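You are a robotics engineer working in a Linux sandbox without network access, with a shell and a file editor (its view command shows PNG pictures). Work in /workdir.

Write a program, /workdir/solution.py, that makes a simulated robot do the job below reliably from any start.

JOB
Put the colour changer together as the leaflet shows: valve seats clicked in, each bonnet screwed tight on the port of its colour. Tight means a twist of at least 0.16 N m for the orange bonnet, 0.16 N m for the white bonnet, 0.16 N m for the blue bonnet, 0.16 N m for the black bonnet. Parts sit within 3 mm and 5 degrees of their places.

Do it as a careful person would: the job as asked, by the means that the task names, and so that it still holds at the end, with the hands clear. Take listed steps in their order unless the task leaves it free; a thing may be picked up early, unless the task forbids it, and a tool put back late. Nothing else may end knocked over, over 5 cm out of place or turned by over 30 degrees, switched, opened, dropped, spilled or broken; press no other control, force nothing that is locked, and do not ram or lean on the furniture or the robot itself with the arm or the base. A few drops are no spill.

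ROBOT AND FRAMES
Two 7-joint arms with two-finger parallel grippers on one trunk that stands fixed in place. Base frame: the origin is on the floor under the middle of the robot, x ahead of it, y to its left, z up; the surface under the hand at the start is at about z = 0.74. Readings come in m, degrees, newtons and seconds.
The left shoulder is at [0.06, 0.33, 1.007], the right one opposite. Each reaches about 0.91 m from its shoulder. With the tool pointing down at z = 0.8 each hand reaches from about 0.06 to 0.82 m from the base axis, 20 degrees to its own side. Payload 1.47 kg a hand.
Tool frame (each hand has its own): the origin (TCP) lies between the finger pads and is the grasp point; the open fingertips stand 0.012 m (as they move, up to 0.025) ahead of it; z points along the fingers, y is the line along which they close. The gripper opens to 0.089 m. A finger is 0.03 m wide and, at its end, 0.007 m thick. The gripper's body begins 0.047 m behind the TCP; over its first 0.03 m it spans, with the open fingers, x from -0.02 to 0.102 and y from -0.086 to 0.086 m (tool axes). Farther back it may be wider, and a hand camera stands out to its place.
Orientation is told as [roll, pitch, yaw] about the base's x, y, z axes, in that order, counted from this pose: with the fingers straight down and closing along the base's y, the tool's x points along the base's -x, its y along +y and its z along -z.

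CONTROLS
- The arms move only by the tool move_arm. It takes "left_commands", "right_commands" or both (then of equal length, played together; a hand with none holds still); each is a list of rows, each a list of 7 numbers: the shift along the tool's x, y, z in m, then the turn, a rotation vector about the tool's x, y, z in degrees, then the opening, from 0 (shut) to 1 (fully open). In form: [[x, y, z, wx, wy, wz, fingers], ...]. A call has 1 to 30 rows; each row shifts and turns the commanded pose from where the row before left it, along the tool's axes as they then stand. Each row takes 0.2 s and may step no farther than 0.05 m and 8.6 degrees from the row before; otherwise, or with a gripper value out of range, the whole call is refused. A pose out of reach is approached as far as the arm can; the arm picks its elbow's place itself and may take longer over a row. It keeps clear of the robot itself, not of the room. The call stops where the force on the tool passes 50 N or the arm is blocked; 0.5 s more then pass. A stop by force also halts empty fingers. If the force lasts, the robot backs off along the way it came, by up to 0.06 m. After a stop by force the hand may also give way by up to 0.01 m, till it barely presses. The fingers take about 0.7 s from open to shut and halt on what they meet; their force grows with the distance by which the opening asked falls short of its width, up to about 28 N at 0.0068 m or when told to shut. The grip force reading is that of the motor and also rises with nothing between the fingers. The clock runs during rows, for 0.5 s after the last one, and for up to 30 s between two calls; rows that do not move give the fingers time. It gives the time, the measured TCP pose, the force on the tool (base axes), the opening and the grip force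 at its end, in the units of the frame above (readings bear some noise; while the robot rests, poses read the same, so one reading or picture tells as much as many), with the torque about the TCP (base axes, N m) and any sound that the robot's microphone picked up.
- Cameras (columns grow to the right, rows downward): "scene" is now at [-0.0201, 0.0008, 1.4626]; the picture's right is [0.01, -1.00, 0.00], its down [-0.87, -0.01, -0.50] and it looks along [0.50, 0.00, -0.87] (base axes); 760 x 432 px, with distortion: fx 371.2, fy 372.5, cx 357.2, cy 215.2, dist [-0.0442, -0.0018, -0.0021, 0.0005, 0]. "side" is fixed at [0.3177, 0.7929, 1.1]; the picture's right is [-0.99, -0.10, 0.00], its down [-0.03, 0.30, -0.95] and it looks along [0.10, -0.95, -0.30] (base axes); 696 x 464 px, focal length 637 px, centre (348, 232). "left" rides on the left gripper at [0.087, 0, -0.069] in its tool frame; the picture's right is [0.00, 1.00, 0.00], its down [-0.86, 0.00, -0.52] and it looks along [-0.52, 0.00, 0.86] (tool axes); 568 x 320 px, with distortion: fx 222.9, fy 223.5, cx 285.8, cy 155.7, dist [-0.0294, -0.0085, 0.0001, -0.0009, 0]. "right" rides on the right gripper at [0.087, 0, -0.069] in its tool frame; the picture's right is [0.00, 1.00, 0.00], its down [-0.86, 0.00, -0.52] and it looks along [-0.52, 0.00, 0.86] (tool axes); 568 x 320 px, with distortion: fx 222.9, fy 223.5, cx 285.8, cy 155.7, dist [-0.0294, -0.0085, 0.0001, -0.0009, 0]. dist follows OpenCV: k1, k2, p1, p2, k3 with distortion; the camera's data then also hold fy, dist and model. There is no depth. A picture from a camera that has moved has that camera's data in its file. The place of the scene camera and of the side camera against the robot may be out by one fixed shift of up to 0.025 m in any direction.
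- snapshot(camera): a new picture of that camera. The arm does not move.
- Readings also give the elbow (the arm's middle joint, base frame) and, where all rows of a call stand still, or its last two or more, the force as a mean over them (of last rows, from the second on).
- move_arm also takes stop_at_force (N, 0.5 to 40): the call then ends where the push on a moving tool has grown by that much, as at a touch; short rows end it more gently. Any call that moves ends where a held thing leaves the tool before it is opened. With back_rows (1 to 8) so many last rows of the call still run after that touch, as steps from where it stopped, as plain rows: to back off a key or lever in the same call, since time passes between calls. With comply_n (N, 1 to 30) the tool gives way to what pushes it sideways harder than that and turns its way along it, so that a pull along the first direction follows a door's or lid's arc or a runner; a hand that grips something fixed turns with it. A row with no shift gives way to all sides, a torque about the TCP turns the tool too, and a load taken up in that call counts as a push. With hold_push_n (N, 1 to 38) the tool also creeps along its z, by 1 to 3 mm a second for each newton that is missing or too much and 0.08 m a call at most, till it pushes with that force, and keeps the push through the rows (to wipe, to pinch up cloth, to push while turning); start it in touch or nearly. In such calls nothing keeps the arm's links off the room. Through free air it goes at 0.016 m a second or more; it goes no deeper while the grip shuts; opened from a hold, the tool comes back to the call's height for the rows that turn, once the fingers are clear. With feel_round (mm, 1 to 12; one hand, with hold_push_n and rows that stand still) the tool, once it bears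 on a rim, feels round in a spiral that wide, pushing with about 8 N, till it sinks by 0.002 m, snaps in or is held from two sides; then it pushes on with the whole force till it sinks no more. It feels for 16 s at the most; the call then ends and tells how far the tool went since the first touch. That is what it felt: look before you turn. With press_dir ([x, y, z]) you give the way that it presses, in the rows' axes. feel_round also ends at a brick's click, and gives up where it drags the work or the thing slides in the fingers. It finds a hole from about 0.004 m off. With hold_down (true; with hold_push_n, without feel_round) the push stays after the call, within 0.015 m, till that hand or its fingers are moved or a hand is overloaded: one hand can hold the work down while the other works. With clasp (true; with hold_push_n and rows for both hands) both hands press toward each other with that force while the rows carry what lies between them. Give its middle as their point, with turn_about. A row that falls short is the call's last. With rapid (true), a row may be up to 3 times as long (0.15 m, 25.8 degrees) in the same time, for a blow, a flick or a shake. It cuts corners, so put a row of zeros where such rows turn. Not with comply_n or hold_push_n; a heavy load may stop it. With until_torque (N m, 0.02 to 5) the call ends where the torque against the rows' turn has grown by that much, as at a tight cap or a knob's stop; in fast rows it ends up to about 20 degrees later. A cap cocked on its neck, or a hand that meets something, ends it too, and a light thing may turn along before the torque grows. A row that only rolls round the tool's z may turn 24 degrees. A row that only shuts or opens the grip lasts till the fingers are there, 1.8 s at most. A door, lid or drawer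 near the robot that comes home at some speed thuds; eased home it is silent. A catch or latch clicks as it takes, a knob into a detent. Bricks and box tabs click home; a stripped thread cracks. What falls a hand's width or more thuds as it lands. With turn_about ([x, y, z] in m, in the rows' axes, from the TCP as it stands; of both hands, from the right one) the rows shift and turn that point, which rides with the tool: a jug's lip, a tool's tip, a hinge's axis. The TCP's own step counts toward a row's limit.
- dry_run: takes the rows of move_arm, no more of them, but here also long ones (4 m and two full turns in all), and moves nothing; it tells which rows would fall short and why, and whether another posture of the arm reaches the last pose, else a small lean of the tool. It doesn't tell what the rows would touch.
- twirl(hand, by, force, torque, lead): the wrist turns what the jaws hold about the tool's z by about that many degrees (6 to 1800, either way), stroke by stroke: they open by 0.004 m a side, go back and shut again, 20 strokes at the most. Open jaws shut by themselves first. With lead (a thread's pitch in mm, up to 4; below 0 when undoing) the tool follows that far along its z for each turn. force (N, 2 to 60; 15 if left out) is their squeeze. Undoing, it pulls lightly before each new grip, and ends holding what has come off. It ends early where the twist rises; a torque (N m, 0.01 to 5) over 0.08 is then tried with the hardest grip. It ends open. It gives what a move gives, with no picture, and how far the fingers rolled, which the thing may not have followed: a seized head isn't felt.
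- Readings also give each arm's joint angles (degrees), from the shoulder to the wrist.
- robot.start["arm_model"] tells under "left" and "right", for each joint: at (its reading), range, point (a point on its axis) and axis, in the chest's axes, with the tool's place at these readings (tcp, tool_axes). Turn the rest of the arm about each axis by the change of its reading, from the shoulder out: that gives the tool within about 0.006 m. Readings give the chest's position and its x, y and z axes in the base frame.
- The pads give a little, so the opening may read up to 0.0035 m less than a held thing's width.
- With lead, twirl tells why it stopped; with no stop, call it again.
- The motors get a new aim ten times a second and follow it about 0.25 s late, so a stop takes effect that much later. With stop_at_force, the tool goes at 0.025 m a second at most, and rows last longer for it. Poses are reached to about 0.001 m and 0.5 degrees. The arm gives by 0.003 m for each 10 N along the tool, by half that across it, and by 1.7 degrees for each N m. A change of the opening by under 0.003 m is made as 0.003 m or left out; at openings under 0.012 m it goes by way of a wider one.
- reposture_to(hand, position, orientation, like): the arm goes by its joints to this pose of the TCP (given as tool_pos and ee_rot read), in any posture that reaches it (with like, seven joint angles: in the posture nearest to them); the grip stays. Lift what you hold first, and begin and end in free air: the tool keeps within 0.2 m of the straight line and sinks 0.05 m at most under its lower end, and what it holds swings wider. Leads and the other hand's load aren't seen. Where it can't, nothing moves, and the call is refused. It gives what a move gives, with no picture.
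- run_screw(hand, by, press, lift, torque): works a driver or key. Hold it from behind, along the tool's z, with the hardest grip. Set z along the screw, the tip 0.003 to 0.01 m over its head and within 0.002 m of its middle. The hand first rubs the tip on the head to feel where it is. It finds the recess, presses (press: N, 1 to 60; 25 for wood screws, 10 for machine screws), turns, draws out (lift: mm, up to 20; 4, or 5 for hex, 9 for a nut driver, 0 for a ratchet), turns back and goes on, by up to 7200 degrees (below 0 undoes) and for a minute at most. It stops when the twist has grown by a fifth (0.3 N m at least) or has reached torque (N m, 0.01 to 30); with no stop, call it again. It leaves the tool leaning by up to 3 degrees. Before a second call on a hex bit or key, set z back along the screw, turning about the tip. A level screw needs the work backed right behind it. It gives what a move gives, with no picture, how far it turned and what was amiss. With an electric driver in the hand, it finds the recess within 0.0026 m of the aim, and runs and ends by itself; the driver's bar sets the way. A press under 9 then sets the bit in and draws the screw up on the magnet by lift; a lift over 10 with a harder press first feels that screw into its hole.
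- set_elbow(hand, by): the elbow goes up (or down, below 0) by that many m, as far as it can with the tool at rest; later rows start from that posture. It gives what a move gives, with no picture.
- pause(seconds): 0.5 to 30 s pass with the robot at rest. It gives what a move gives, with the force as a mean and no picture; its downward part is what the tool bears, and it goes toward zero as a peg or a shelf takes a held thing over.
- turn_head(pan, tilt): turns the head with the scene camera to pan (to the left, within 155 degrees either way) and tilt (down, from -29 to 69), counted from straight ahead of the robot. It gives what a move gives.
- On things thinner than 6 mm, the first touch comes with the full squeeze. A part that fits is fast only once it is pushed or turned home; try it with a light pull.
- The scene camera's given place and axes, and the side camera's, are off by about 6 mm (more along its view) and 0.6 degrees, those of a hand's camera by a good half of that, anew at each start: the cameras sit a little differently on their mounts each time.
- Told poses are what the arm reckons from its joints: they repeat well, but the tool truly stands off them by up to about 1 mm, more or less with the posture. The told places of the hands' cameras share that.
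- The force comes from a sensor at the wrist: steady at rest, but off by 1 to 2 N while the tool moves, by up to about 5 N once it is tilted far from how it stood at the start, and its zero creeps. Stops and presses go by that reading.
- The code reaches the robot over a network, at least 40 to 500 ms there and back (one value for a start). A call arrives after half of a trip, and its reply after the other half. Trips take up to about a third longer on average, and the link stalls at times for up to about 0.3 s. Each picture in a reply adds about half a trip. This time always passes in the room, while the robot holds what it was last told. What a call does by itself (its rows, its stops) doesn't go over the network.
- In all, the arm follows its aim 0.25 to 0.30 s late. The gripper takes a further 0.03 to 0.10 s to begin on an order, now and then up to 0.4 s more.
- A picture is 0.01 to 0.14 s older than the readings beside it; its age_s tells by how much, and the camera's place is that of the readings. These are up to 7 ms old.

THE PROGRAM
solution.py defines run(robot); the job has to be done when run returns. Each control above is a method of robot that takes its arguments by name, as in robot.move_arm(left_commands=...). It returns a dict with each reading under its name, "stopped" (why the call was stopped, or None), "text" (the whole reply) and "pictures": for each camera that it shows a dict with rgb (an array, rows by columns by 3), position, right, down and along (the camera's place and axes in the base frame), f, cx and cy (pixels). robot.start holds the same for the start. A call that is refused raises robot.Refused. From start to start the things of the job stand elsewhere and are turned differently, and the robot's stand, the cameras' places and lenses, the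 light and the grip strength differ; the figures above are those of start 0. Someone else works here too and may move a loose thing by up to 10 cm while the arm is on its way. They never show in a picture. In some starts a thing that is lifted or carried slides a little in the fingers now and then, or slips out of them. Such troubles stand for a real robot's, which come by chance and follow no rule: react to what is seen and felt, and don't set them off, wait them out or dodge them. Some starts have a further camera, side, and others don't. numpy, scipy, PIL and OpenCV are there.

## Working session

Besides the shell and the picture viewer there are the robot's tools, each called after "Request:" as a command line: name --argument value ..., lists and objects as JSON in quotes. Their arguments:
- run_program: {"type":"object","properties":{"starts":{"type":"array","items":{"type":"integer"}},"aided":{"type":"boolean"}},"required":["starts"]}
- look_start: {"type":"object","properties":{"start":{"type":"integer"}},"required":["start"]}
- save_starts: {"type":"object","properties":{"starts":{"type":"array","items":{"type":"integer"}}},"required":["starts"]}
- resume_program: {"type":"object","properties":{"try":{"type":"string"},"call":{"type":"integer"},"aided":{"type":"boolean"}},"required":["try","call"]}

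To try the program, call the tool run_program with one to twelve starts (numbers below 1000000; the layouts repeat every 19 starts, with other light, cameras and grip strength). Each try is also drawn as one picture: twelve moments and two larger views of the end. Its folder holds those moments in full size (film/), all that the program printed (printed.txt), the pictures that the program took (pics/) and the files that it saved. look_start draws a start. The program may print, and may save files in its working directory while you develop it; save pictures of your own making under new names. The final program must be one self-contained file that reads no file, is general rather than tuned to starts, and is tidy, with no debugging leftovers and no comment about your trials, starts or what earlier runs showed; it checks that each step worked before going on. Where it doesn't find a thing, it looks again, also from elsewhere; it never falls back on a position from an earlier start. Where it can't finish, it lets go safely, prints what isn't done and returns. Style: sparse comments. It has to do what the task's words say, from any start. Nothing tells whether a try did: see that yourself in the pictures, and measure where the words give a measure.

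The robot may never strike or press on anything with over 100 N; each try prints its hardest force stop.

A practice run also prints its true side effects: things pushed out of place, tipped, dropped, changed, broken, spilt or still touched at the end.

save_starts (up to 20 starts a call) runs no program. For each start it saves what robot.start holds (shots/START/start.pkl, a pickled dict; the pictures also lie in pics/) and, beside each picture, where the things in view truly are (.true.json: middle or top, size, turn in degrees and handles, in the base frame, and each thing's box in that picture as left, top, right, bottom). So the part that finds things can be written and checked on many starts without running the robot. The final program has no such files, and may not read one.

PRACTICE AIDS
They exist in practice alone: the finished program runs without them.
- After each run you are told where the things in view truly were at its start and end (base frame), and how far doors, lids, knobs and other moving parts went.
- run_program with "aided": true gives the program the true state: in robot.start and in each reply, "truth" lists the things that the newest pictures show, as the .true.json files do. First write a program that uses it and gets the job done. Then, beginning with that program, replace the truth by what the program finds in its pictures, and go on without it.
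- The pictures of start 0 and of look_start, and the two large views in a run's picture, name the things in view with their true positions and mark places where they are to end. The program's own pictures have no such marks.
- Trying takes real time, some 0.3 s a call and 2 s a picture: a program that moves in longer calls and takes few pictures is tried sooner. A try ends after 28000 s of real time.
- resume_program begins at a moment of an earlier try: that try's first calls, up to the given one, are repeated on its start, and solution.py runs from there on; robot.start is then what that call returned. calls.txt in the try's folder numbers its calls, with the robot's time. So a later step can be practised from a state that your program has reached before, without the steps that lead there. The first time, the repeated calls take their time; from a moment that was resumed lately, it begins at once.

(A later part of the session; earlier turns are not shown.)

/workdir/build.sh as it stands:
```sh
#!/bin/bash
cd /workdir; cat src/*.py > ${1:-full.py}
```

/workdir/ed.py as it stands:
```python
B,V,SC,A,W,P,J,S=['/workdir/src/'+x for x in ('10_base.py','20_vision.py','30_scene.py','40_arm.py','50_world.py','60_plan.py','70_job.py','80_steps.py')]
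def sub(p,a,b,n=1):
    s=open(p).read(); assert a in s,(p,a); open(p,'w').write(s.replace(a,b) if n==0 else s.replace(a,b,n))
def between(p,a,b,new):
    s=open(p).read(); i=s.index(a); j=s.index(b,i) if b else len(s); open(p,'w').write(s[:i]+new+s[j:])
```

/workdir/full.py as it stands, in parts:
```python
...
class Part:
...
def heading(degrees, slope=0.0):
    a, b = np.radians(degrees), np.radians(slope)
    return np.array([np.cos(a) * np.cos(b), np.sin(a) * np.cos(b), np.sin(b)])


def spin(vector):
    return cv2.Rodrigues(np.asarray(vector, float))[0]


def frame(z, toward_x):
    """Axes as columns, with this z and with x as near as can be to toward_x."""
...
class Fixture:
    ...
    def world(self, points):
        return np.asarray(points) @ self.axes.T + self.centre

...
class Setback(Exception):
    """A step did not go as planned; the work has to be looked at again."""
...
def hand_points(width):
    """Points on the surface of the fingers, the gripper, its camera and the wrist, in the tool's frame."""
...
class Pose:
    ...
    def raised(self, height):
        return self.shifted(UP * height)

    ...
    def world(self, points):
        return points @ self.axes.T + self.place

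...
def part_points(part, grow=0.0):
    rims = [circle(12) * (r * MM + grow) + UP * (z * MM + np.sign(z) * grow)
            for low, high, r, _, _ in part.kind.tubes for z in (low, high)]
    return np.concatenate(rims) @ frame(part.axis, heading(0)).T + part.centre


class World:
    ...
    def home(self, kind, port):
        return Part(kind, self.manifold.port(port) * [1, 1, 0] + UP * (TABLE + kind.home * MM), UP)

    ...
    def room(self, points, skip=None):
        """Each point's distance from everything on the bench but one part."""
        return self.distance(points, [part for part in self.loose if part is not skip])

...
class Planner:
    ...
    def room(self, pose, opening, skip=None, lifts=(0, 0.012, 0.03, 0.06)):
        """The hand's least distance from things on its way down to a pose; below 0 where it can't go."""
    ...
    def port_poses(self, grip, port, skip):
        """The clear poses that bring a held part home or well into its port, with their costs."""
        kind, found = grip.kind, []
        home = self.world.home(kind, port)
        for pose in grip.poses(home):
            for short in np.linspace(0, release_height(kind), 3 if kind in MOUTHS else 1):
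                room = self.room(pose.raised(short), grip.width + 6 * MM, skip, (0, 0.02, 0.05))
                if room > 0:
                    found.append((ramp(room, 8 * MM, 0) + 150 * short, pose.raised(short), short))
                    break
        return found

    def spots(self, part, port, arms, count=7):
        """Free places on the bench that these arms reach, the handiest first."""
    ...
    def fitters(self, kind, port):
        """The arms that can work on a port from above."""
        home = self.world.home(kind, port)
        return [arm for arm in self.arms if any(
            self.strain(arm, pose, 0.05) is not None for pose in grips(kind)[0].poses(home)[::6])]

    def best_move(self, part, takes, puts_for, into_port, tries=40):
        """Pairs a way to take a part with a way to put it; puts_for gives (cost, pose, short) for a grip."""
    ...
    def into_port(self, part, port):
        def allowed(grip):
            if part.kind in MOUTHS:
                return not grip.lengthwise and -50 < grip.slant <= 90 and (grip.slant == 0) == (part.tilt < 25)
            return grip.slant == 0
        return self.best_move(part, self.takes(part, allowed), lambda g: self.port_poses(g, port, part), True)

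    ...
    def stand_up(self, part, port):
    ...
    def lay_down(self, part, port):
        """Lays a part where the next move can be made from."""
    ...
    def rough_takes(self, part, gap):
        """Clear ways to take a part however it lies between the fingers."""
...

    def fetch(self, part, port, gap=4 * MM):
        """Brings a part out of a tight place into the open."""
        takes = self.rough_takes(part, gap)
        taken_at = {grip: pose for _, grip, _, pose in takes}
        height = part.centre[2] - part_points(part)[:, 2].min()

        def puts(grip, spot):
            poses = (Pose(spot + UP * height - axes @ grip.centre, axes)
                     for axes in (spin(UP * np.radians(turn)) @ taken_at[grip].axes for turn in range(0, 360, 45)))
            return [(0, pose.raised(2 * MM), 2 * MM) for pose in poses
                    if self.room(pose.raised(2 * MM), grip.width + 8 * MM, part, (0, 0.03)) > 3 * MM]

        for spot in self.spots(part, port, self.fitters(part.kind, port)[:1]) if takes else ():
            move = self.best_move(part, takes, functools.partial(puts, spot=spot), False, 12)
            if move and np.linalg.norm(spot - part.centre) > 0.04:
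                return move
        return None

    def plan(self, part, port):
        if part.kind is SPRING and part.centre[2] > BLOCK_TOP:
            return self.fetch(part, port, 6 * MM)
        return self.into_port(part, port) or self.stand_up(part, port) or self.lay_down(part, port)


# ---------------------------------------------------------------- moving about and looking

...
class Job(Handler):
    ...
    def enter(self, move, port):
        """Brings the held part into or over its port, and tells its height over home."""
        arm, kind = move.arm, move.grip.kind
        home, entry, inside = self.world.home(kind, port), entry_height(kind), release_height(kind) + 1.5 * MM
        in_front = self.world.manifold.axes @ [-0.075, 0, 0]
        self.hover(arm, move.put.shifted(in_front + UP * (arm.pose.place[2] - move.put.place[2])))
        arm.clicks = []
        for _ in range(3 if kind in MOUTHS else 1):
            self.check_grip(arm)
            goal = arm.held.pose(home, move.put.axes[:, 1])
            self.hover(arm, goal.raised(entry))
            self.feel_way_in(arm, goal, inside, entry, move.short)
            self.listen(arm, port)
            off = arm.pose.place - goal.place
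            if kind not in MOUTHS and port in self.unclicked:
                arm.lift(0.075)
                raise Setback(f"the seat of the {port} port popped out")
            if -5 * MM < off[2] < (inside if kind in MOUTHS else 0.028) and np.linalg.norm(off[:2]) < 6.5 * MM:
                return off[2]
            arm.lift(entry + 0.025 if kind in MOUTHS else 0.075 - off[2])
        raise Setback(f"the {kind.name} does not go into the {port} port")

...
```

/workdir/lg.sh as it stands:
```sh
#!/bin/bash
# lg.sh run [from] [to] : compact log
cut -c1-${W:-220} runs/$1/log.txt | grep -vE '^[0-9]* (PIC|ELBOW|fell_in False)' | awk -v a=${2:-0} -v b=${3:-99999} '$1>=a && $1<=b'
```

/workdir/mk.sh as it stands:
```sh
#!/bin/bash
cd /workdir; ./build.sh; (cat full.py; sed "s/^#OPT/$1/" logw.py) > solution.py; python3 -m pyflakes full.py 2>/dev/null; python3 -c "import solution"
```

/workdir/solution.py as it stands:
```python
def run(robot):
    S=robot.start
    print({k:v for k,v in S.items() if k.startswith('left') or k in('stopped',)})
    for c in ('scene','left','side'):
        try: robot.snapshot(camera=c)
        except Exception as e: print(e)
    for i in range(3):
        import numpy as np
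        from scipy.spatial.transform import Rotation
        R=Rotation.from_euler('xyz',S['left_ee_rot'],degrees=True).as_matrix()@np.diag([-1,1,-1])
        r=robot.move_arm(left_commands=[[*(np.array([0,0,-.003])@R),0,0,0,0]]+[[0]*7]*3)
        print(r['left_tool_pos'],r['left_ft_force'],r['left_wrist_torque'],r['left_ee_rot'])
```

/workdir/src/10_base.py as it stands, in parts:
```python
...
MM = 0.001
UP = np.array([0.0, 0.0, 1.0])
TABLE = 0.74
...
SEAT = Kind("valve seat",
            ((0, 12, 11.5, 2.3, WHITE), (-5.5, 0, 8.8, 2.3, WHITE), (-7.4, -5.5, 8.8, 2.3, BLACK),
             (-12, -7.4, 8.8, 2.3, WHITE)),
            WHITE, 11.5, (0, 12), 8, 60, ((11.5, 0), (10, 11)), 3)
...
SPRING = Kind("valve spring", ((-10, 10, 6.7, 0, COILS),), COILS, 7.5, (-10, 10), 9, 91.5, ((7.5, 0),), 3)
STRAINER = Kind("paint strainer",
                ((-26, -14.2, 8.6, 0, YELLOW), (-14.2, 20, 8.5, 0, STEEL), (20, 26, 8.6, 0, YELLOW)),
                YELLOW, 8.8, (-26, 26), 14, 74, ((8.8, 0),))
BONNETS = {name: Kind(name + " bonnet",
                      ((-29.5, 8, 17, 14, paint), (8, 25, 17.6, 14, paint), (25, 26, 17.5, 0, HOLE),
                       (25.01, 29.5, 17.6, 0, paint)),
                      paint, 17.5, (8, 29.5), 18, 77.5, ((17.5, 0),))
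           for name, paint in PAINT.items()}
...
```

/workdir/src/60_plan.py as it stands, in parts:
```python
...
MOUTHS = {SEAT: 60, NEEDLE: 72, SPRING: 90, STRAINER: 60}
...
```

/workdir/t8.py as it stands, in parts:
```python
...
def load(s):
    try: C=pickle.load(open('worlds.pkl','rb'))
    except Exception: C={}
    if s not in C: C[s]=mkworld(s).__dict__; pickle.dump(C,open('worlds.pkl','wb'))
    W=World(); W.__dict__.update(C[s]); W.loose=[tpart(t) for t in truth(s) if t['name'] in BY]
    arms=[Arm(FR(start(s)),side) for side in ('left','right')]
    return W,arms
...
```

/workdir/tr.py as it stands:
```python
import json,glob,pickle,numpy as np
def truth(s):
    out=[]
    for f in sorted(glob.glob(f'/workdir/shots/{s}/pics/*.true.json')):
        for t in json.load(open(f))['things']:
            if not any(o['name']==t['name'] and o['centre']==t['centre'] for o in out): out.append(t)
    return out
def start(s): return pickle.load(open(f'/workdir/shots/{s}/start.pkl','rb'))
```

```bash
cd /workdir; cat > /tmp/e.py <<'E'
import sys; sys.path.insert(0,'/workdir')
from ed import *
sub(P,'''                room = self.room(pose.raised(short), grip.width + 6 * MM, skip, (0, 0.02, 0.05))
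                if room > 0:
''','''                room = self.room(pose.raised(short), grip.width + 6 * MM, skip, (0, 0.02, 0.05))
                if room > 0 and self.room(pose.raised(short), grip.width, skip, (0,)) > 0:
''')
between(P,'    def fetch(self','    def plan(self','''    def fetch(self, part, port, gap=4 * MM):
        """Brings a part out of a tight place into the open, and tips it onto its side if it is upside down."""
        takes = self.rough_takes(part, gap)
        taken_at = {grip: pose for _, grip, _, pose in takes}

        def puts(grip, spot):
            start = frame(heading(0, -22), UP) if part.tilt > 150 else taken_at[grip].axes
            found = []
            for turn in range(0, 360, 45):
                axes = spin(UP * np.radians(turn)) @ start
                pose = Pose(spot - axes @ grip.centre, axes)
                over = spot[2] - part_points(grip.part(pose))[:, 2].min()
                drop = 2 * MM + 7 * MM * (part.tilt > 150)
                pose = pose.raised(over + drop)
                if self.room(pose, grip.width + 8 * MM, part, (0, 0.03)) > 3 * MM:
                    found.append((0, pose, drop))
            return found

        for spot in self.spots(part, port, self.fitters(part.kind, port)[:1]) if takes else ():
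            move = self.best_move(part, takes, functools.partial(puts, spot=spot), False, 12)
            if move and np.linalg.norm(spot - part.centre) > 0.04:
                return move
        return None

''')
sub(S,'''        raise Setback(f"the {kind.name} does not go into the {port} port")''','''        arm.barred.append(move.put)
        raise Setback(f"the {kind.name} does not go into the {port} port")''')
E
python3 /tmp/e.py
cat > t25.py <<'E'
from t8 import *
import sys
for s in map(int,sys.argv[1:]):
  W,arms=load(s); P=Planner(W,arms)
  for kind in (SEAT,STRAINER,BONNETS['white']):
    for spot in P.spots(W.home(SEAT,'white'),'white',arms[1:])[::3]:
        part=Part(kind,spot+UP*kind.half,-UP); W.loose.append(part); t0=time.time()
        m=P.plan(part,'white') or P.fetch(part,'white')
        txt='X'
        if m:
            q=m.grip.part(m.put); txt=f'{m.arm.side} sl{m.grip.slant} rough{m.grip.rough} drop{m.short*1000:.0f} c{m.cost:.1f} tilt{q.tilt:.0f} low{(part_points(q)[:,2].min()-TABLE)*1000:.1f} hand{(m.put.world(hand_points(.03))[:,2].min()-TABLE)*1000:.1f}'
        print(s,kind.name,txt,f'{time.time()-t0:.1f}s'); W.loose.remove(part)
E
python3 t25.py 0 3 7
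```

```text
0 valve seat right sl0 roughTrue drop9 c3.8 tilt129 low9.0 hand17.8 1.8s
0 valve seat right sl0 roughTrue drop9 c4.1 tilt129 low9.0 hand17.8 1.9s
0 valve seat right sl0 roughTrue drop9 c4.7 tilt146 low9.0 hand17.0 1.5s
0 paint strainer right sl0 roughTrue drop9 c2.9 tilt129 low9.0 hand16.4 12.4s
0 paint strainer right sl0 roughTrue drop9 c3.2 tilt129 low9.0 hand16.4 12.6s
0 paint strainer left sl160 roughFalse drop4 c7.0 tilt90 low5.0 hand7.1 10.6s
0 white bonnet right sl-135 roughFalse drop16 c6.2 tilt90 low15.8 hand7.0 2.2s
0 white bonnet left sl-135 roughFalse drop16 c6.8 tilt90 low15.8 hand7.0 2.0s
0 white bonnet right sl-135 roughFalse drop16 c8.5 tilt90 low15.8 hand7.0 2.3s
3 valve seat right sl0 roughTrue drop9 c1.6 tilt112 low9.0 hand6.3 0.8s
3 valve seat right sl0 roughTrue drop9 c1.8 tilt112 low9.0 hand6.3 0.8s
3 valve seat right sl0 roughTrue drop9 c1.9 tilt112 low9.0 hand6.3 0.7s
3 paint strainer left sl160 roughFalse drop4 c3.9 tilt90 low5.0 hand7.1 11.1s
3 paint strainer left sl160 roughFalse drop4 c4.3 tilt90 low5.0 hand7.1 10.9s
3 paint strainer left sl160 roughFalse drop4 c4.3 tilt90 low5.0 hand7.1 10.1s
3 white bonnet left sl160 roughFalse drop4 c5.3 tilt90 low5.0 hand6.9 2.3s
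3 white bonnet left sl-135 roughFalse drop16 c5.1 tilt90 low16.0 hand7.0 2.4s
3 white bonnet right sl-135 roughFalse drop16 c6.8 tilt90 low16.0 hand7.0 2.1s
7 valve seat left sl0 roughTrue drop9 c3.4 tilt146 low9.0 hand17.0 1.2s
7 valve seat left sl0 roughTrue drop9 c3.0 tilt129 low9.0 hand17.8 1.6s
7 valve seat left sl0 roughTrue drop9 c2.3 tilt112 low9.0 hand6.3 0.9s
7 paint strainer left sl0 roughTrue drop9 c2.3 tilt129 low9.0 hand16.4 6.2s
7 paint strainer left sl0 roughTrue drop9 c2.1 tilt129 low9.0 hand16.4 10.2s
7 paint strainer right sl160 roughFalse drop4 c4.3 tilt90 low5.0 hand7.1 9.6s
7 white bonnet left sl-135 roughFalse drop16 c6.6 tilt90 low15.8 hand7.0 3.7s
7 white bonnet left sl-135 roughFalse drop16 c6.6 tilt90 low15.8 hand7.0 3.9s
7 white bonnet right sl-110 roughFalse drop4 c5.0 tilt90 low4.8 hand6.6 2.0s
```

```bash
cd /workdir; python3 t8.py 0 1 2 3 4 5
```

```text
0 [ 0.488 -0.04 ] r0(2) r0(1) r0(1) r0(2) r0(2) r0(2) r0(2) l0(3) l0(2) r0(0) r-45(1)r0(0) l70(2)r0(0) l-45(1)l0(0) l-45(1)l0(0) 6s worst 1.1
1 [0.638 0.11 ] l0(2) l0(1) l0(1) l0(1) l0(1) l0(1) l0(1) l0(1) l0(1) l0(0) l55(2)l0(0) r55(2)l0(0) l-45(3)l0(0) l55(2)l0(0) 6s worst 0.9
2 [0.538 0.11 ] l0(2) l0(1) r0(2) l0(1) l0(1) l0(1) l0(1) l0(1) l0(1) r0(0) r55(1)l0(1) r-90(4)r55(1)l0(0) l-90(2)r55(1)r0(0) r-45(1)r0(0) 10s worst 2.6
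3 [ 0.638 -0.04 ] l0(2) l0(1) l0(1) l0(1) l0(1) r0(2) l0(1) l0(1) r0(1) r0(0) l70(1)l0(0) r-45(1)r0(0) r70(3)r0(0) r55(1)r0(0) 6s worst 1.1
4 [0.638 0.06 ] l0(2) l0(1) l0(1) l0(1) l0(1) l0(1) l0(2) l0(1) l0(1) l0(0) l-45(1)l0(0) l55(1)l0(0) l-45(2)l0(0) l-45(1)l0(0) 6s worst 0.9
5 [0.588 0.01 ] l0(2) l0(1) l0(1) l0(1) l0(1) l0(2) l0(1) l0(1) l0(2) l0(1) l-45(1)l0(0) l-45(1)l0(0) l110(3)l55(1)l0(0) l55(1)l0(0) 7s worst 1.7
```

```bash
cd /workdir; cat > /tmp/e.py <<'E'
import sys; sys.path.insert(0,'/workdir')
from ed import *
between(P,'    def fetch(self','    def plan(self','''    def fetch(self, part, port, gap=4 * MM, topple=False):
        """Brings a part out of a tight place into the open, where it can also be tipped onto its side."""
        takes = self.rough_takes(part, gap)
        level = frame(heading(0, -22), UP)
        carried = {grip: level if topple else pose.axes for _, grip, _, pose in takes}
        drop = 9 * MM if topple else 2 * MM

        def puts(grip, spot):
            found = []
            for turn in range(0, 360, 45):
                axes = spin(UP * np.radians(turn)) @ carried[grip]
                pose = Pose(spot - axes @ grip.centre, axes)
                held = grip.part(pose)
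                pose = pose.raised(spot[2] + drop - part_points(held)[:, 2].min())
                if not (topple and held.tilt > 120) and self.room(pose, grip.width + 8 * MM, part, (0, 0.03)) > 3 * MM:
                    found.append((0, pose, drop))
            return found

        for spot in self.spots(part, port, self.fitters(part.kind, port)[:1]) if takes else ():
            move = self.best_move(part, takes, functools.partial(puts, spot=spot), False, 12)
            if move and (topple or np.linalg.norm(spot - part.centre) > 0.04):
                return move
        return None

''')
sub(P,'''        return self.into_port(part, port) or self.stand_up(part, port) or self.lay_down(part, port)''',
'''        if part.kind in MOUTHS and part.kind is not SPRING and part.tilt > 150:
            return self.fetch(part, port, topple=True)
        return self.into_port(part, port) or self.stand_up(part, port) or self.lay_down(part, port)''')
sub(P,"if part.kind in MOUTHS and part.kind is not SPRING and part.tilt > 150:","if part.kind in (SEAT, STRAINER) and part.tilt > 150:")
E
python3 /tmp/e.py; sed -i "s/,BONNETS\['white'\]):/):/" t25.py; python3 t25.py 0 1 3 7 9 12
```

```text
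0 valve seat right sl0 roughTrue drop9 c3.4 tilt112 low9.0 hand6.6 1.6s
0 valve seat right sl0 roughTrue drop9 c3.5 tilt112 low9.0 hand6.6 1.8s
0 valve seat right sl0 roughTrue drop9 c4.2 tilt112 low9.0 hand6.6 1.4s
0 paint strainer right sl0 roughTrue drop9 c8.0 tilt116 low9.0 hand19.7 11.3s
0 paint strainer right sl0 roughTrue drop9 c7.9 tilt116 low9.0 hand23.4 11.8s
0 paint strainer right sl0 roughTrue drop9 c6.0 tilt107 low9.0 hand16.4 9.6s
1 valve seat left sl0 roughTrue drop9 c1.9 tilt112 low9.0 hand6.3 0.4s
1 valve seat left sl0 roughTrue drop9 c1.9 tilt112 low9.0 hand6.3 0.4s
1 valve seat left sl0 roughTrue drop9 c1.8 tilt112 low9.0 hand6.3 0.4s
1 paint strainer left sl0 roughTrue drop9 c1.8 tilt112 low9.0 hand11.0 1.9s
1 paint strainer left sl0 roughTrue drop9 c1.8 tilt112 low9.0 hand11.0 1.1s
1 paint strainer left sl0 roughTrue drop9 c1.8 tilt112 low9.0 hand11.0 1.0s
3 valve seat right sl0 roughTrue drop9 c1.6 tilt112 low9.0 hand6.3 0.4s
3 valve seat right sl0 roughTrue drop9 c1.8 tilt112 low9.0 hand6.3 0.4s
3 valve seat right sl0 roughTrue drop9 c1.9 tilt112 low9.0 hand6.3 0.3s
3 paint strainer left sl0 roughTrue drop9 c1.7 tilt112 low9.0 hand11.0 1.4s
3 paint strainer left sl0 roughTrue drop9 c1.7 tilt112 low9.0 hand11.0 1.2s
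3 paint strainer left sl0 roughTrue drop9 c1.8 tilt112 low9.0 hand11.0 1.0s
7 valve seat right sl0 roughTrue drop9 c2.3 tilt112 low9.0 hand6.3 0.8s
7 valve seat right sl0 roughTrue drop9 c2.4 tilt112 low9.0 hand6.3 1.4s
7 valve seat left sl0 roughTrue drop9 c2.3 tilt112 low9.0 hand6.3 0.5s
7 paint strainer right sl0 roughTrue drop9 c5.9 tilt115 low9.0 hand19.7 4.1s
7 paint strainer right sl0 roughTrue drop9 c6.1 tilt116 low9.0 hand19.6 7.3s
7 paint strainer left sl0 roughTrue drop9 c2.2 tilt112 low9.0 hand11.0 1.0s
9 valve seat left sl0 roughTrue drop9 c2.2 tilt112 low9.0 hand6.3 2.1s
9 valve seat left sl0 roughTrue drop9 c3.0 tilt112 low9.0 hand6.3 1.1s
9 valve seat right sl0 roughTrue drop9 c5.1 tilt112 low9.0 hand14.1 0.7s
9 paint strainer right sl0 roughTrue drop9 c6.3 tilt108 low9.0 hand16.7 7.0s
9 paint strainer left sl0 roughTrue drop9 c7.3 tilt116 low9.0 hand23.5 7.9s
9 paint strainer right sl0 roughTrue drop9 c5.3 tilt107 low9.0 hand16.4 6.0s
12 valve seat right sl0 roughTrue drop9 c2.2 tilt112 low9.0 hand6.6 0.5s
12 valve seat right sl0 roughTrue drop9 c2.1 tilt112 low9.0 hand6.6 0.5s
12 valve seat right sl0 roughTrue drop9 c2.5 tilt112 low9.0 hand6.3 0.5s
12 paint strainer right sl0 roughTrue drop9 c2.2 tilt112 low9.0 hand11.2 1.1s
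12 paint strainer right sl0 roughTrue drop9 c2.1 tilt112 low9.0 hand11.2 1.4s
12 paint strainer right sl0 roughTrue drop9 c1.5 tilt112 low9.0 hand11.2 0.7s
```

```bash
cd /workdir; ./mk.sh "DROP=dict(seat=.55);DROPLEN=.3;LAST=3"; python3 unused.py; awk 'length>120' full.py
```

```text
never read: ['_', 'run']
undefined: []
```

Request:
run_program --starts '[61,62,68,69,70,71,72,73]' --aided true

```text
start 61: the program ran to its end; ended at 987 s after 700 calls; force stops 0; side effects: none; picture: runs/030_start61/film.png
truly, at the start (base frame, m): piston needle middle [0.515, -0.067, 0.772], turned 86.0 degrees; valve spring middle [0.467, -0.063, 0.76], turned 86.0 degrees; piston needle middle [0.512, -0.117, 0.772], turned 86.0 degrees; valve spring middle [0.464, -0.113, 0.76], turned 86.0 degrees; piston needle middle [0.508, -0.167, 0.772], turned 86.0 degrees; valve spring middle [0.46, -0.163, 0.76], turned 86.0 degrees; paint strainer middle [0.453, 0.359, 0.766], turned 48.0 degrees; valve seat middle [0.578, 0.392, 0.752], turned -102.0 degrees; valve seat middle [0.486, 0.026, 0.752], turned -96.0 degrees; valve seat middle [0.399, -0.108, 0.752], turned -92.0 degrees; orange bonnet middle [0.648, 0.347, 0.757], turned 65.0 degrees; white bonnet middle [0.465, 0.209, 0.757], turned -123.0 degrees; blue bonnet middle [0.427, 0.02, 0.757], turned 111.0 degrees; black bonnet middle [0.529, 0.094, 0.757], turned 23.0 degrees; needle stand middle [0.488, -0.115, 0.757], turned -94.0 degrees; red sample middle [0.687, -0.3, 0.755], turned -87.0 degrees
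truly, at the end (base frame, m): piston needle middle [0.515, -0.067, 0.772], turned 86.0 degrees; valve spring middle [0.467, -0.063, 0.76], turned 86.0 degrees; piston needle middle [0.512, -0.117, 0.772], turned 86.0 degrees; valve spring middle [0.464, -0.113, 0.76], turned 86.0 degrees; piston needle middle [0.508, -0.167, 0.772], turned 86.0 degrees; valve spring middle [0.46, -0.163, 0.76], turned 86.0 degrees; paint strainer middle [0.453, 0.359, 0.766], turned 48.0 degrees; valve seat middle [0.638, 0.029, 0.8], turned 38.0 degrees; valve seat middle [0.638, 0.091, 0.8], turned 82.0 degrees; valve seat middle [0.638, 0.153, 0.8], turned -60.0 degrees; orange bonnet middle [0.648, 0.347, 0.757], turned 65.0 degrees; white bonnet middle [0.465, 0.209, 0.757], turned -123.0 degrees; blue bonnet middle [0.427, 0.02, 0.757], turned 111.0 degrees; black bonnet middle [0.502, 0.07, 0.77], turned 66.0 degrees
Setback with the valve seat for the orange port: the valve seat slipped out of the left hand
Setback with the valve seat for the orange port: the valve seat slipped out of the left hand
Setback with the valve seat for the orange port: the valve seat slipped out of the left hand
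Setback with the valve seat for the blue port: the valve seat slipped out of the left hand
Setback with the valve seat for the blue port: the valve seat slipped out of the left hand
Setback with the valve seat for the blue port: the valve seat slipped out of the left hand
Setback with the valve seat for the blue port: the fingers shut to 0 mm instead of on the valve seat
Setback with the valve seat for the blue port: the valve seat slipped out of the left hand
Setback with the valve seat for the blue port: the valve seat slipped out of the left hand
Setback with the valve seat for the blue port: the valve seat slipped out of the left hand
The colour changer is put together.

start 62: the program ran to its end; ended at 1063 s after 651 calls; force stops 1, the hardest at 51 N; side effects: none; picture: runs/030_start62/film.png
truly, at the start (base frame, m): piston needle middle [0.506, -0.111, 0.772], turned 86.0 degrees; valve spring middle [0.458, -0.107, 0.76], turned 86.0 degrees; piston needle middle [0.502, -0.161, 0.772], turned 86.0 degrees; valve spring middle [0.454, -0.157, 0.76], turned 86.0 degrees; piston needle middle [0.498, -0.211, 0.772], turned 86.0 degrees; valve spring middle [0.45, -0.207, 0.76], turned 86.0 degrees; paint strainer middle [0.378, 0.312, 0.766], turned -41.0 degrees; valve seat middle [0.333, -0.08, 0.752], turned 91.0 degrees; valve seat middle [0.345, 0.03, 0.752], turned -103.0 degrees; valve seat middle [0.367, -0.155, 0.752], turned -62.0 degrees; orange bonnet middle [0.518, 0.258, 0.757], turned 42.0 degrees; white bonnet middle [0.379, 0.119, 0.757], turned 59.0 degrees; blue bonnet middle [0.5, -0.049, 0.758], turned -123.0 degrees; black bonnet middle [0.438, -0.009, 0.757], turned 49.0 degrees; needle stand middle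 [0.478, -0.159, 0.757], turned -94.0 degrees; red sample middle [0.637, -0.35, 0.755], turned -87.0 degrees
truly, at the end (base frame, m): piston needle middle [0.506, -0.111, 0.772], turned 86.0 degrees; valve spring middle [0.458, -0.107, 0.76], turned 86.0 degrees; piston needle middle [0.502, -0.161, 0.772], turned 86.0 degrees; valve spring middle [0.454, -0.157, 0.76], turned 86.0 degrees; piston needle middle [0.498, -0.211, 0.772], turned 86.0 degrees; valve spring middle [0.45, -0.207, 0.76], turned 86.0 degrees; paint strainer middle [0.378, 0.312, 0.766], turned -41.0 degrees; valve seat middle [0.588, 0.041, 0.8], turned 128.0 degrees; valve seat middle [0.588, 0.103, 0.8], turned -37.0 degrees; valve seat middle [0.588, -0.021, 0.8], turned -143.0 degrees; orange bonnet middle [0.518, 0.258, 0.757], turned 42.0 degrees; white bonnet middle [0.379, 0.119, 0.757], turned 59.0 degrees; blue bonnet middle [0.501, -0.046, 0.757], turned -124.0 degrees; black bonnet middle [0.435, -0.007, 0.758], turned 140.0 degrees; primed cover middle [0.633, 0.56, 0.755], turned -88.0 degrees; primed cover middle [0.633, 0.45, 0.755], turned -93.0 degrees
truly, parts that move: sample box right front ear turns from 90 (shut) to 0 (open) degrees: -0 at the start, -0 to -0 on the way, -0 at the end
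Setback with the valve seat for the orange port: the valve seat slipped out of the left hand
Setback with the valve seat for the orange port: the valve seat slipped out of the left hand
Setback with the valve seat for the white port: the valve seat slipped out of the left hand
Setback with the valve seat for the white port: the valve seat slipped out of the left hand
Setback with the valve seat for the white port: the valve seat slipped out of the left hand
Setback with the valve seat for the blue port: the valve seat slipped out of the left hand
Setback with the valve seat for the blue port: the valve seat slipped out of the right hand
Setback with the valve seat for the blue port: the valve seat slipped out of the right hand
Setback with the valve seat for the blue port: the valve seat slipped out of the right hand
The colour changer is put together.

start 68: the program ran to its end; ended at 217 s after 138 calls; force stops 0; side effects: none; picture: runs/030_start68/film.png
truly, at the start (base frame, m): piston needle middle [0.325, -0.069, 0.772], turned 91.0 degrees; valve spring middle [0.277, -0.07, 0.76], turned 91.0 degrees; piston needle middle [0.326, -0.119, 0.772], turned 91.0 degrees; valve spring middle [0.278, -0.12, 0.76], turned 91.0 degrees; piston needle middle [0.327, -0.169, 0.772], turned 91.0 degrees; valve spring middle [0.279, -0.17, 0.76], turned 91.0 degrees; paint strainer middle [0.338, 0.055, 0.766], turned -139.0 degrees; valve seat middle [0.378, -0.01, 0.752], turned -69.0 degrees; valve seat middle [0.357, 0.215, 0.752], turned -120.0 degrees; valve seat middle [0.361, 0.311, 0.752], turned 63.0 degrees; orange bonnet middle [0.526, -0.202, 0.757], turned -118.0 degrees; white bonnet middle [0.264, 0.083, 0.757], turned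 -92.0 degrees; blue bonnet middle [0.447, 0.277, 0.757], turned -105.0 degrees; black bonnet middle [0.392, -0.082, 0.757], turned 177.0 degrees; primed cover middle [0.533, 0.45, 0.755], turned -93.0 degrees; primed cover middle [0.608, 0.45, 0.755], turned -86.0 degrees
truly, at the end (base frame, m): piston needle middle [0.325, -0.069, 0.772], turned 91.0 degrees; valve spring middle [0.277, -0.07, 0.76], turned 91.0 degrees; piston needle middle [0.326, -0.119, 0.772], turned 91.0 degrees; valve spring middle [0.278, -0.12, 0.76], turned 91.0 degrees; piston needle middle [0.327, -0.169, 0.772], turned 91.0 degrees; valve spring middle [0.279, -0.17, 0.76], turned 91.0 degrees; paint strainer middle [0.338, 0.055, 0.766], turned -139.0 degrees; valve seat middle [0.488, 0.103, 0.8], turned -69.0 degrees; valve seat middle [0.488, 0.041, 0.8], turned -133.0 degrees; valve seat middle [0.488, -0.021, 0.8], turned 33.0 degrees; orange bonnet middle [0.526, -0.202, 0.757], turned -118.0 degrees; white bonnet middle [0.264, 0.083, 0.757], turned -92.0 degrees; blue bonnet middle [0.447, 0.277, 0.757], turned -105.0 degrees; black bonnet middle [0.392, -0.082, 0.757], turned 177.0 degrees; primed cover middle [0.533, 0.56, 0.755], turned -88.0 degrees; primed cover middle [0.533, 0.45, 0.755], turned -93.0 degrees
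truly, parts that move: sample box right front ear turns from 90 (shut) to 0 (open) degrees: -0 at the start, -0 to -0 on the way, -0 at the end
The colour changer is put together.

start 69: the program ran to its end; ended at 309 s after 218 calls; force stops 0; side effects: none; picture: runs/030_start69/film.png
truly, at the start (base frame, m): piston needle middle [0.447, -0.09, 0.772], turned 90.0 degrees; valve spring middle [0.399, -0.09, 0.76], turned 90.0 degrees; piston needle middle [0.447, -0.14, 0.772], turned 90.0 degrees; valve spring middle [0.399, -0.14, 0.76], turned 90.0 degrees; piston needle middle [0.447, -0.19, 0.772], turned 90.0 degrees; valve spring middle [0.399, -0.19, 0.76], turned 90.0 degrees; paint strainer middle [0.355, -0.158, 0.766], turned 86.0 degrees; valve seat middle [0.404, -0.021, 0.752], turned 171.0 degrees; valve seat middle [0.545, 0.286, 0.752], turned 172.0 degrees; valve seat middle [0.343, -0.108, 0.752], turned 84.0 degrees; orange bonnet middle [0.624, 0.217, 0.757], turned -15.0 degrees; white bonnet middle [0.503, 0.169, 0.757], turned 22.0 degrees; blue bonnet middle [0.451, 0.315, 0.757], turned 67.0 degrees; black bonnet middle [0.542, -0.172, 0.757], turned 127.0 degrees; needle stand middle [0.423, -0.14, 0.757], turned -90.0 degrees; red sample middle [0.637, -0.35, 0.755], turned -87.0 degrees
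truly, at the end (base frame, m): piston needle middle [0.447, -0.09, 0.772], turned 90.0 degrees; valve spring middle [0.399, -0.09, 0.76], turned 90.0 degrees; piston needle middle [0.447, -0.14, 0.772], turned 90.0 degrees; valve spring middle [0.399, -0.14, 0.76], turned 90.0 degrees; piston needle middle [0.447, -0.19, 0.772], turned 90.0 degrees; valve spring middle [0.399, -0.19, 0.76], turned 90.0 degrees; paint strainer middle [0.355, -0.158, 0.766], turned 86.0 degrees; valve seat middle [0.588, 0.041, 0.8], turned -39.0 degrees; valve seat middle [0.588, 0.103, 0.8], turned 157.0 degrees; valve seat middle [0.588, -0.021, 0.8], turned 101.0 degrees; orange bonnet middle [0.624, 0.217, 0.757], turned -15.0 degrees; white bonnet middle [0.501, 0.174, 0.758], turned 112.0 degrees; blue bonnet middle [0.451, 0.315, 0.757], turned 67.0 degrees; black bonnet middle [0.542, -0.172, 0.757], turned 127.0 degrees; primed cover middle [0.633, 0.56, 0.755], turned -88.0 degrees; sample box right front ear middle [0.623, -0.506, 0.741], turned to -0.0 degrees (shut 90.0, open 0.0)
truly, parts that move: sample box right front ear turns from 90 (shut) to 0 (open) degrees: -0 at the start, -0 to -0 on the way, -0 at the end
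Setback with the valve seat for the white port: the valve seat slipped out of the left hand
Setback with the valve seat for the blue port: the fingers shut to 0 mm instead of on the valve seat
The colour changer is put together.

start 70: the program ran to its end; ended at 322 s after 218 calls; force stops 0; side effects: none; picture: runs/030_start70/film.png
truly, at the start (base frame, m): piston needle middle [0.397, -0.18, 0.772], turned 86.0 degrees; valve spring middle [0.349, -0.177, 0.76], turned 86.0 degrees; piston needle middle [0.393, -0.23, 0.772], turned 86.0 degrees; valve spring middle [0.346, -0.227, 0.76], turned 86.0 degrees; piston needle middle [0.39, -0.28, 0.772], turned 86.0 degrees; valve spring middle [0.342, -0.276, 0.76], turned 86.0 degrees; paint strainer middle [0.454, -0.139, 0.766], turned 76.0 degrees; valve seat middle [0.439, -0.043, 0.752], turned -131.0 degrees; valve seat middle [0.324, -0.093, 0.752], turned -77.0 degrees; valve seat middle [0.283, -0.14, 0.752], turned -69.0 degrees; orange bonnet middle [0.334, -0.015, 0.757], turned -33.0 degrees; white bonnet middle [0.322, 0.084, 0.757], turned 93.0 degrees; blue bonnet middle [0.585, -0.305, 0.757], turned 174.0 degrees; black bonnet middle [0.507, 0.159, 0.757], turned 123.0 degrees; red sample middle [0.587, -0.45, 0.755], turned -87.0 degrees; needle stand middle [0.37, -0.228, 0.757], turned -94.0 degrees
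truly, at the end (base frame, m): piston needle middle [0.397, -0.18, 0.772], turned 86.0 degrees; valve spring middle [0.349, -0.177, 0.76], turned 86.0 degrees; piston needle middle [0.393, -0.23, 0.772], turned 86.0 degrees; valve spring middle [0.346, -0.227, 0.76], turned 86.0 degrees; piston needle middle [0.39, -0.28, 0.772], turned 86.0 degrees; valve spring middle [0.342, -0.276, 0.76], turned 86.0 degrees; paint strainer middle [0.454, -0.139, 0.766], turned 76.0 degrees; valve seat middle [0.538, 0.003, 0.8], turned -117.0 degrees; valve seat middle [0.538, -0.059, 0.8], turned -54.0 degrees; valve seat middle [0.538, -0.121, 0.8], turned -63.0 degrees; orange bonnet middle [0.334, -0.015, 0.757], turned -33.0 degrees; white bonnet middle [0.322, 0.084, 0.757], turned 93.0 degrees; blue bonnet middle [0.585, -0.305, 0.757], turned 174.0 degrees; black bonnet middle [0.507, 0.159, 0.757], turned 123.0 degrees; primed cover middle [0.583, 0.46, 0.755], turned -88.0 degrees; red sample middle [0.587, -0.45, 0.755], turned -87.0 degrees
Setback with the valve seat for the blue port: the valve seat slipped out of the left hand
The colour changer is put together.

start 71: the program ran to its end; ended at 1815 s after 1349 calls; force stops 2, the hardest at 72 N; side effects: cc seat0 on the floor; picture: runs/030_start71/film.png
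truly, at the start (base frame, m): piston needle middle [0.371, -0.064, 0.772], turned 77.0 degrees; valve spring middle [0.324, -0.053, 0.76], turned 77.0 degrees; piston needle middle [0.36, -0.112, 0.772], turned 77.0 degrees; valve spring middle [0.313, -0.102, 0.76], turned 77.0 degrees; piston needle middle [0.349, -0.161, 0.772], turned 77.0 degrees; valve spring middle [0.302, -0.151, 0.76], turned 77.0 degrees; paint strainer middle [0.352, 0.119, 0.766], turned -115.0 degrees; valve seat middle [0.393, -0.226, 0.752], turned 76.0 degrees; valve seat middle [0.263, 0.16, 0.752], turned -126.0 degrees; valve seat middle [0.282, 0.273, 0.752], turned 30.0 degrees; orange bonnet middle [0.228, -0.156, 0.757], turned 1.0 degrees; white bonnet middle [0.303, 0.04, 0.757], turned -35.0 degrees; blue bonnet middle [0.407, 0.047, 0.757], turned -11.0 degrees; black bonnet middle [0.353, 0.18, 0.757], turned 171.0 degrees; needle stand middle [0.336, -0.107, 0.757], turned -103.0 degrees; primed cover middle [0.533, 0.45, 0.755], turned -93.0 degrees
truly, at the end (base frame, m): piston needle middle [0.371, -0.064, 0.772], turned 77.0 degrees; valve spring middle [0.324, -0.053, 0.76], turned 77.0 degrees; piston needle middle [0.36, -0.112, 0.772], turned 77.0 degrees; valve spring middle [0.313, -0.102, 0.76], turned 77.0 degrees; piston needle middle [0.349, -0.161, 0.772], turned 77.0 degrees; valve spring middle [0.302, -0.151, 0.76], turned 77.0 degrees; paint strainer middle [0.352, 0.119, 0.766], turned -115.0 degrees; valve seat middle [0.576, 0.383, 0.011], turned -164.0 degrees; valve seat middle [0.488, 0.103, 0.8], turned 82.0 degrees; valve seat middle [0.282, 0.273, 0.752], turned 30.0 degrees; orange bonnet middle [0.228, -0.156, 0.757], turned 1.0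 degrees; white bonnet middle [0.303, 0.04, 0.757], turned -35.0 degrees; blue bonnet middle [0.395, -0.01, 0.758], turned 78.0 degrees; black bonnet middle [0.353, 0.18, 0.757], turned 171.0 degrees; primed cover middle [0.533, 0.56, 0.755], turned -88.0 degrees; sample box right front ear middle [0.523, -0.507, 0.741], turned to -0.0 degrees (shut 90.0, open 0.0)
truly, parts that move: sample box right front ear turns from 90 (shut) to 0 (open) degrees: -0 at the start, -0 to -0 on the way, -0 at the end
Setback with the valve seat for the orange port: the valve seat slipped out of the right hand
Setback with the valve seat for the orange port: the valve seat slipped out of the right hand
Setback with the valve seat for the orange port: the valve seat slipped out of the left hand
Setback with the valve seat for the white port: the valve seat slipped out of the left hand
Setback with the valve seat for the white port: the right hand did not get there: stopped in row 2 (right hand): the force on the tool passed its limit at 60 N (the readings are from after the stop); the commanded pose is now the measured one
Stopped: a valve seat is nowhere to be seen. Not done: valve seat (white port), valve seat (blue port)

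start 72: the program ran to its end; ended at 436 s after 286 calls; force stops 0; side effects: none; picture: runs/030_start72/film.png
truly, at the start (base frame, m): piston needle middle [0.407, -0.021, 0.772], turned 104.0 degrees; valve spring middle [0.361, -0.033, 0.76], turned 104.0 degrees; piston needle middle [0.419, -0.07, 0.772], turned 104.0 degrees; valve spring middle [0.373, -0.081, 0.76], turned 104.0 degrees; piston needle middle [0.431, -0.118, 0.772], turned 104.0 degrees; valve spring middle [0.385, -0.13, 0.76], turned 104.0 degrees; paint strainer middle [0.433, 0.063, 0.766], turned 34.0 degrees; valve seat middle [0.602, -0.116, 0.752], turned -53.0 degrees; valve seat middle [0.496, -0.103, 0.752], turned 44.0 degrees; valve seat middle [0.51, 0.146, 0.752], turned -136.0 degrees; orange bonnet middle [0.443, 0.136, 0.757], turned 11.0 degrees; white bonnet middle [0.426, 0.356, 0.757], turned 178.0 degrees; blue bonnet middle [0.411, 0.257, 0.757], turned 105.0 degrees; black bonnet middle [0.514, -0.019, 0.757], turned 78.0 degrees; needle stand middle [0.396, -0.076, 0.757], turned -76.0 degrees
truly, at the end (base frame, m): piston needle middle [0.407, -0.021, 0.772], turned 104.0 degrees; valve spring middle [0.361, -0.033, 0.76], turned 104.0 degrees; piston needle middle [0.419, -0.07, 0.772], turned 104.0 degrees; valve spring middle [0.373, -0.081, 0.76], turned 104.0 degrees; piston needle middle [0.431, -0.118, 0.772], turned 104.0 degrees; valve spring middle [0.385, -0.13, 0.76], turned 104.0 degrees; paint strainer middle [0.431, 0.069, 0.766], turned 38.0 degrees; valve seat middle [0.588, 0.091, 0.8], turned -36.0 degrees; valve seat middle [0.588, 0.029, 0.8], turned -118.0 degrees; valve seat middle [0.588, 0.153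, 0.8], turned -124.0 degrees; orange bonnet middle [0.443, 0.136, 0.757], turned 11.0 degrees; white bonnet middle [0.426, 0.356, 0.757], turned 178.0 degrees; blue bonnet middle [0.411, 0.257, 0.757], turned 105.0 degrees; black bonnet middle [0.527, -0.022, 0.757], turned -11.0 degrees; primed cover middle [0.633, 0.5, 0.755], turned -93.0 degrees; sample box right side middle [0.623, -0.553, 0.741], turned to 0.0 degrees (shut 90.0, open 0.0)
truly, parts that move: sample box right side turns from 90 (shut) to 0 (open) degrees: 0 at the start, 0 to 0 on the way, 0 at the end
Setback with the valve seat for the orange port: the valve seat slipped out of the left hand
Setback with the valve seat for the white port: the fingers shut to 0 mm instead of on the valve seat
Setback with the valve seat for the blue port: the valve seat slipped out of the left hand
Setback with the valve seat for the blue port: the valve seat slipped out of the left hand
The colour changer is put together.

start 73: the program ran to its end; ended at 775 s after 503 calls; force stops 0; side effects: none; picture: runs/030_start73/film.png
truly, at the start (base frame, m): piston needle middle [0.429, -0.053, 0.772], turned 80.0 degrees; valve spring middle [0.382, -0.045, 0.76], turned 80.0 degrees; piston needle middle [0.42, -0.103, 0.772], turned 80.0 degrees; valve spring middle [0.373, -0.094, 0.76], turned 80.0 degrees; piston needle middle [0.411, -0.152, 0.772], turned 80.0 degrees; valve spring middle [0.364, -0.143, 0.76], turned 80.0 degrees; paint strainer middle [0.539, 0.328, 0.766], turned -176.0 degrees; valve seat middle [0.551, 0.278, 0.752], turned 13.0 degrees; valve seat middle [0.356, 0.119, 0.752], turned -38.0 degrees; valve seat middle [0.412, 0.013, 0.752],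 turned 72.0 degrees; orange bonnet middle [0.373, 0.178, 0.757], turned -168.0 degrees; white bonnet middle [0.513, 0.151, 0.757], turned -98.0 degrees; blue bonnet middle [0.441, 0.095, 0.757], turned -67.0 degrees; black bonnet middle [0.508, 0.067, 0.757], turned 91.0 degrees; needle stand middle [0.396, -0.098, 0.757], turned -100.0 degrees
truly, at the end (base frame, m): piston needle middle [0.429, -0.054, 0.772], turned 79.0 degrees; valve spring middle [0.382, -0.045, 0.76], turned 80.0 degrees; piston needle middle [0.42, -0.103, 0.772], turned 80.0 degrees; valve spring middle [0.373, -0.094, 0.76], turned 80.0 degrees; piston needle middle [0.411, -0.152, 0.772], turned 80.0 degrees; valve spring middle [0.364, -0.143, 0.76], turned 80.0 degrees; paint strainer middle [0.539, 0.328, 0.766], turned -176.0 degrees; valve seat middle [0.641, 0.061, 0.751], turned 21.0 degrees; valve seat middle [0.588, 0.153, 0.8], turned -24.0 degrees; valve seat middle [0.588, 0.091, 0.8], turned 68.0 degrees; orange bonnet middle [0.373, 0.181, 0.758], turned 102.0 degrees; white bonnet middle [0.427, 0.163, 0.757], turned -8.0 degrees; blue bonnet middle [0.42, 0.087, 0.758], turned -159.0 degrees; black bonnet middle [0.516, 0.067, 0.758], turned 1.0 degrees; primed cover middle [0.633, 0.5, 0.755], turned -93.0 degrees; sample box right side middle [0.623, -0.553, 0.741], turned to 0.0 degrees (shut 90.0, open 0.0)
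truly, parts that move: sample box right side turns from 90 (shut) to 0 (open) degrees: 0 at the start, 0 to 0 on the way, 0 at the end
Setback with the valve seat for the orange port: the valve seat slipped out of the left hand
Setback with the valve seat for the orange port: the valve seat slipped out of the left hand
Setback with the valve seat for the white port: the valve seat slipped out of the left hand
Setback with the valve seat for the blue port: the valve seat is felt -7 mm off its height
Setback with the valve seat for the blue port: there is no way to take the valve seat
Setback with the valve seat for the blue port: there is no way to take the valve seat
Setback with the valve seat for the blue port: there is no way to take the valve seat
Setback with the valve seat for the blue port: there is no way to take the valve seat
Setback with the valve seat for the blue port: there is no way to take the valve seat
Setback with the valve seat for the blue port: there is no way to take the valve seat
Setback with the valve seat for the blue port: there is no way to take the valve seat
Setback with the valve seat for the blue port: there is no way to take the valve seat
Setback with the valve seat for the blue port: there is no way to take the valve seat
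Setback with the valve seat for the blue port: there is no way to take the valve seat
Setback with the valve seat for the blue port: there is no way to take the valve seat
Setback with the valve seat for the blue port: there is no way to take the valve seat
Setback with the valve seat for the blue port: there is no way to take the valve seat
Setback with the valve seat for the blue port: there is no way to take the valve seat
Stopped: the valve seat could not be fitted. Not done: valve seat (blue port)
```

```bash
cd /workdir; W=190 ./lg.sh 030_start71 0 2000 | grep -E "prepare|EXC|TESTDROP|DONE|passed|REF|DRY" | head -40
```

```text
61 prepare <move right sl0 L0 op34 port1 short0 c0.6 roll 293>300 put[486.9 102.1 829. ] <valve seat [262.5 158.5 751.8] t0 s0.58 err [-0.5 -1.5 -0.2] tilt 0/0>>
74 TESTDROP
77 EXC enter Setback('the valve seat slipped out of the right hand')
77 EXC advance Setback('the valve seat slipped out of the right hand')
99 prepare <move right sl0 L0 op34 port1 short0 c1.6 roll 297>300 put[486.9 102.1 829. ] <valve seat [431.2  76.1 751. ] t0 s0.61 err [ 1.2 -0.9 -1. ] tilt 0/0>>
113 TESTDROP
116 EXC enter Setback('the valve seat slipped out of the right hand')
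116 EXC advance Setback('the valve seat slipped out of the right hand')
197 prepare <move left sl80 L0 op34 port1 short4 c4.9 roll 225>255 put[472.9  87.8 822.6] <valve seat [502.4 175.7 750.5] t90 s0.45 err [-0.6 -0.3 -0.5] tilt 90/90>>
213 TESTDROP
216 EXC enter Setback('the valve seat slipped out of the left hand')
216 EXC advance Setback('the valve seat slipped out of the left hand')
274 prepare <move left sl80 L0 op34 port1 short4 c3.7 roll 40>86 put[497.  118.6 822.6] <valve seat [392.9  77.8 750.1] t79 s0.46 err [-0.1 -0.2  0.1] tilt 79/79>>
324 advance DONE valve seat orange
329 prepare <move left sl0 L0 op34 port1 short0 c0.6 roll 89>94 put[487.6  40.8 829. ] <valve seat [ 391.9 -226.1  751.8] t0 s0.39 err [-1.1 -0.1 -0.2] tilt 0/0>>
338 TESTDROP
342 EXC enter Setback('the valve seat slipped out of the left hand')
342 EXC advance Setback('the valve seat slipped out of the left hand')
1007 prepare <move right sl80 L0 op34 port1 short0 c4.0 roll 252>246 put[491.9  22.5 823.1] <valve seat [485.3 -21.  798.3] t81 s0.26 err [  -2.7 -124.    -1.7] tilt 81/0>>
1026   enter r [480.   -1.3 821.2] F [ 3.2  0.2 -3.3] tz -0.02 w 0.0216  2 : the force on the tool passed its limit at 60 N (the readings are from after the stop) 
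1026 EXC enter Setback('the right hand did not get there: stopped in row 2 (right hand): the force on the tool passed its limit at 60 N (the readings are from after the stop); the commanded 
1026 EXC advance Setback('the right hand did not get there: stopped in row 2 (right hand): the force on the tool passed its limit at 60 N (the readings are from after the stop); the commande
1027   set_down r [480.2  -1.7 822.2] F [ 5.5  1.8 -4.3] tz 0.05 w 0.0216  2 : the force on the tool passed its limit at 72 N (the readings are from after the stop) 
1811 EXC prepare GiveUp('a valve seat is nowhere to be seen')
1811 EXC advance GiveUp('a valve seat is nowhere to be seen')
```

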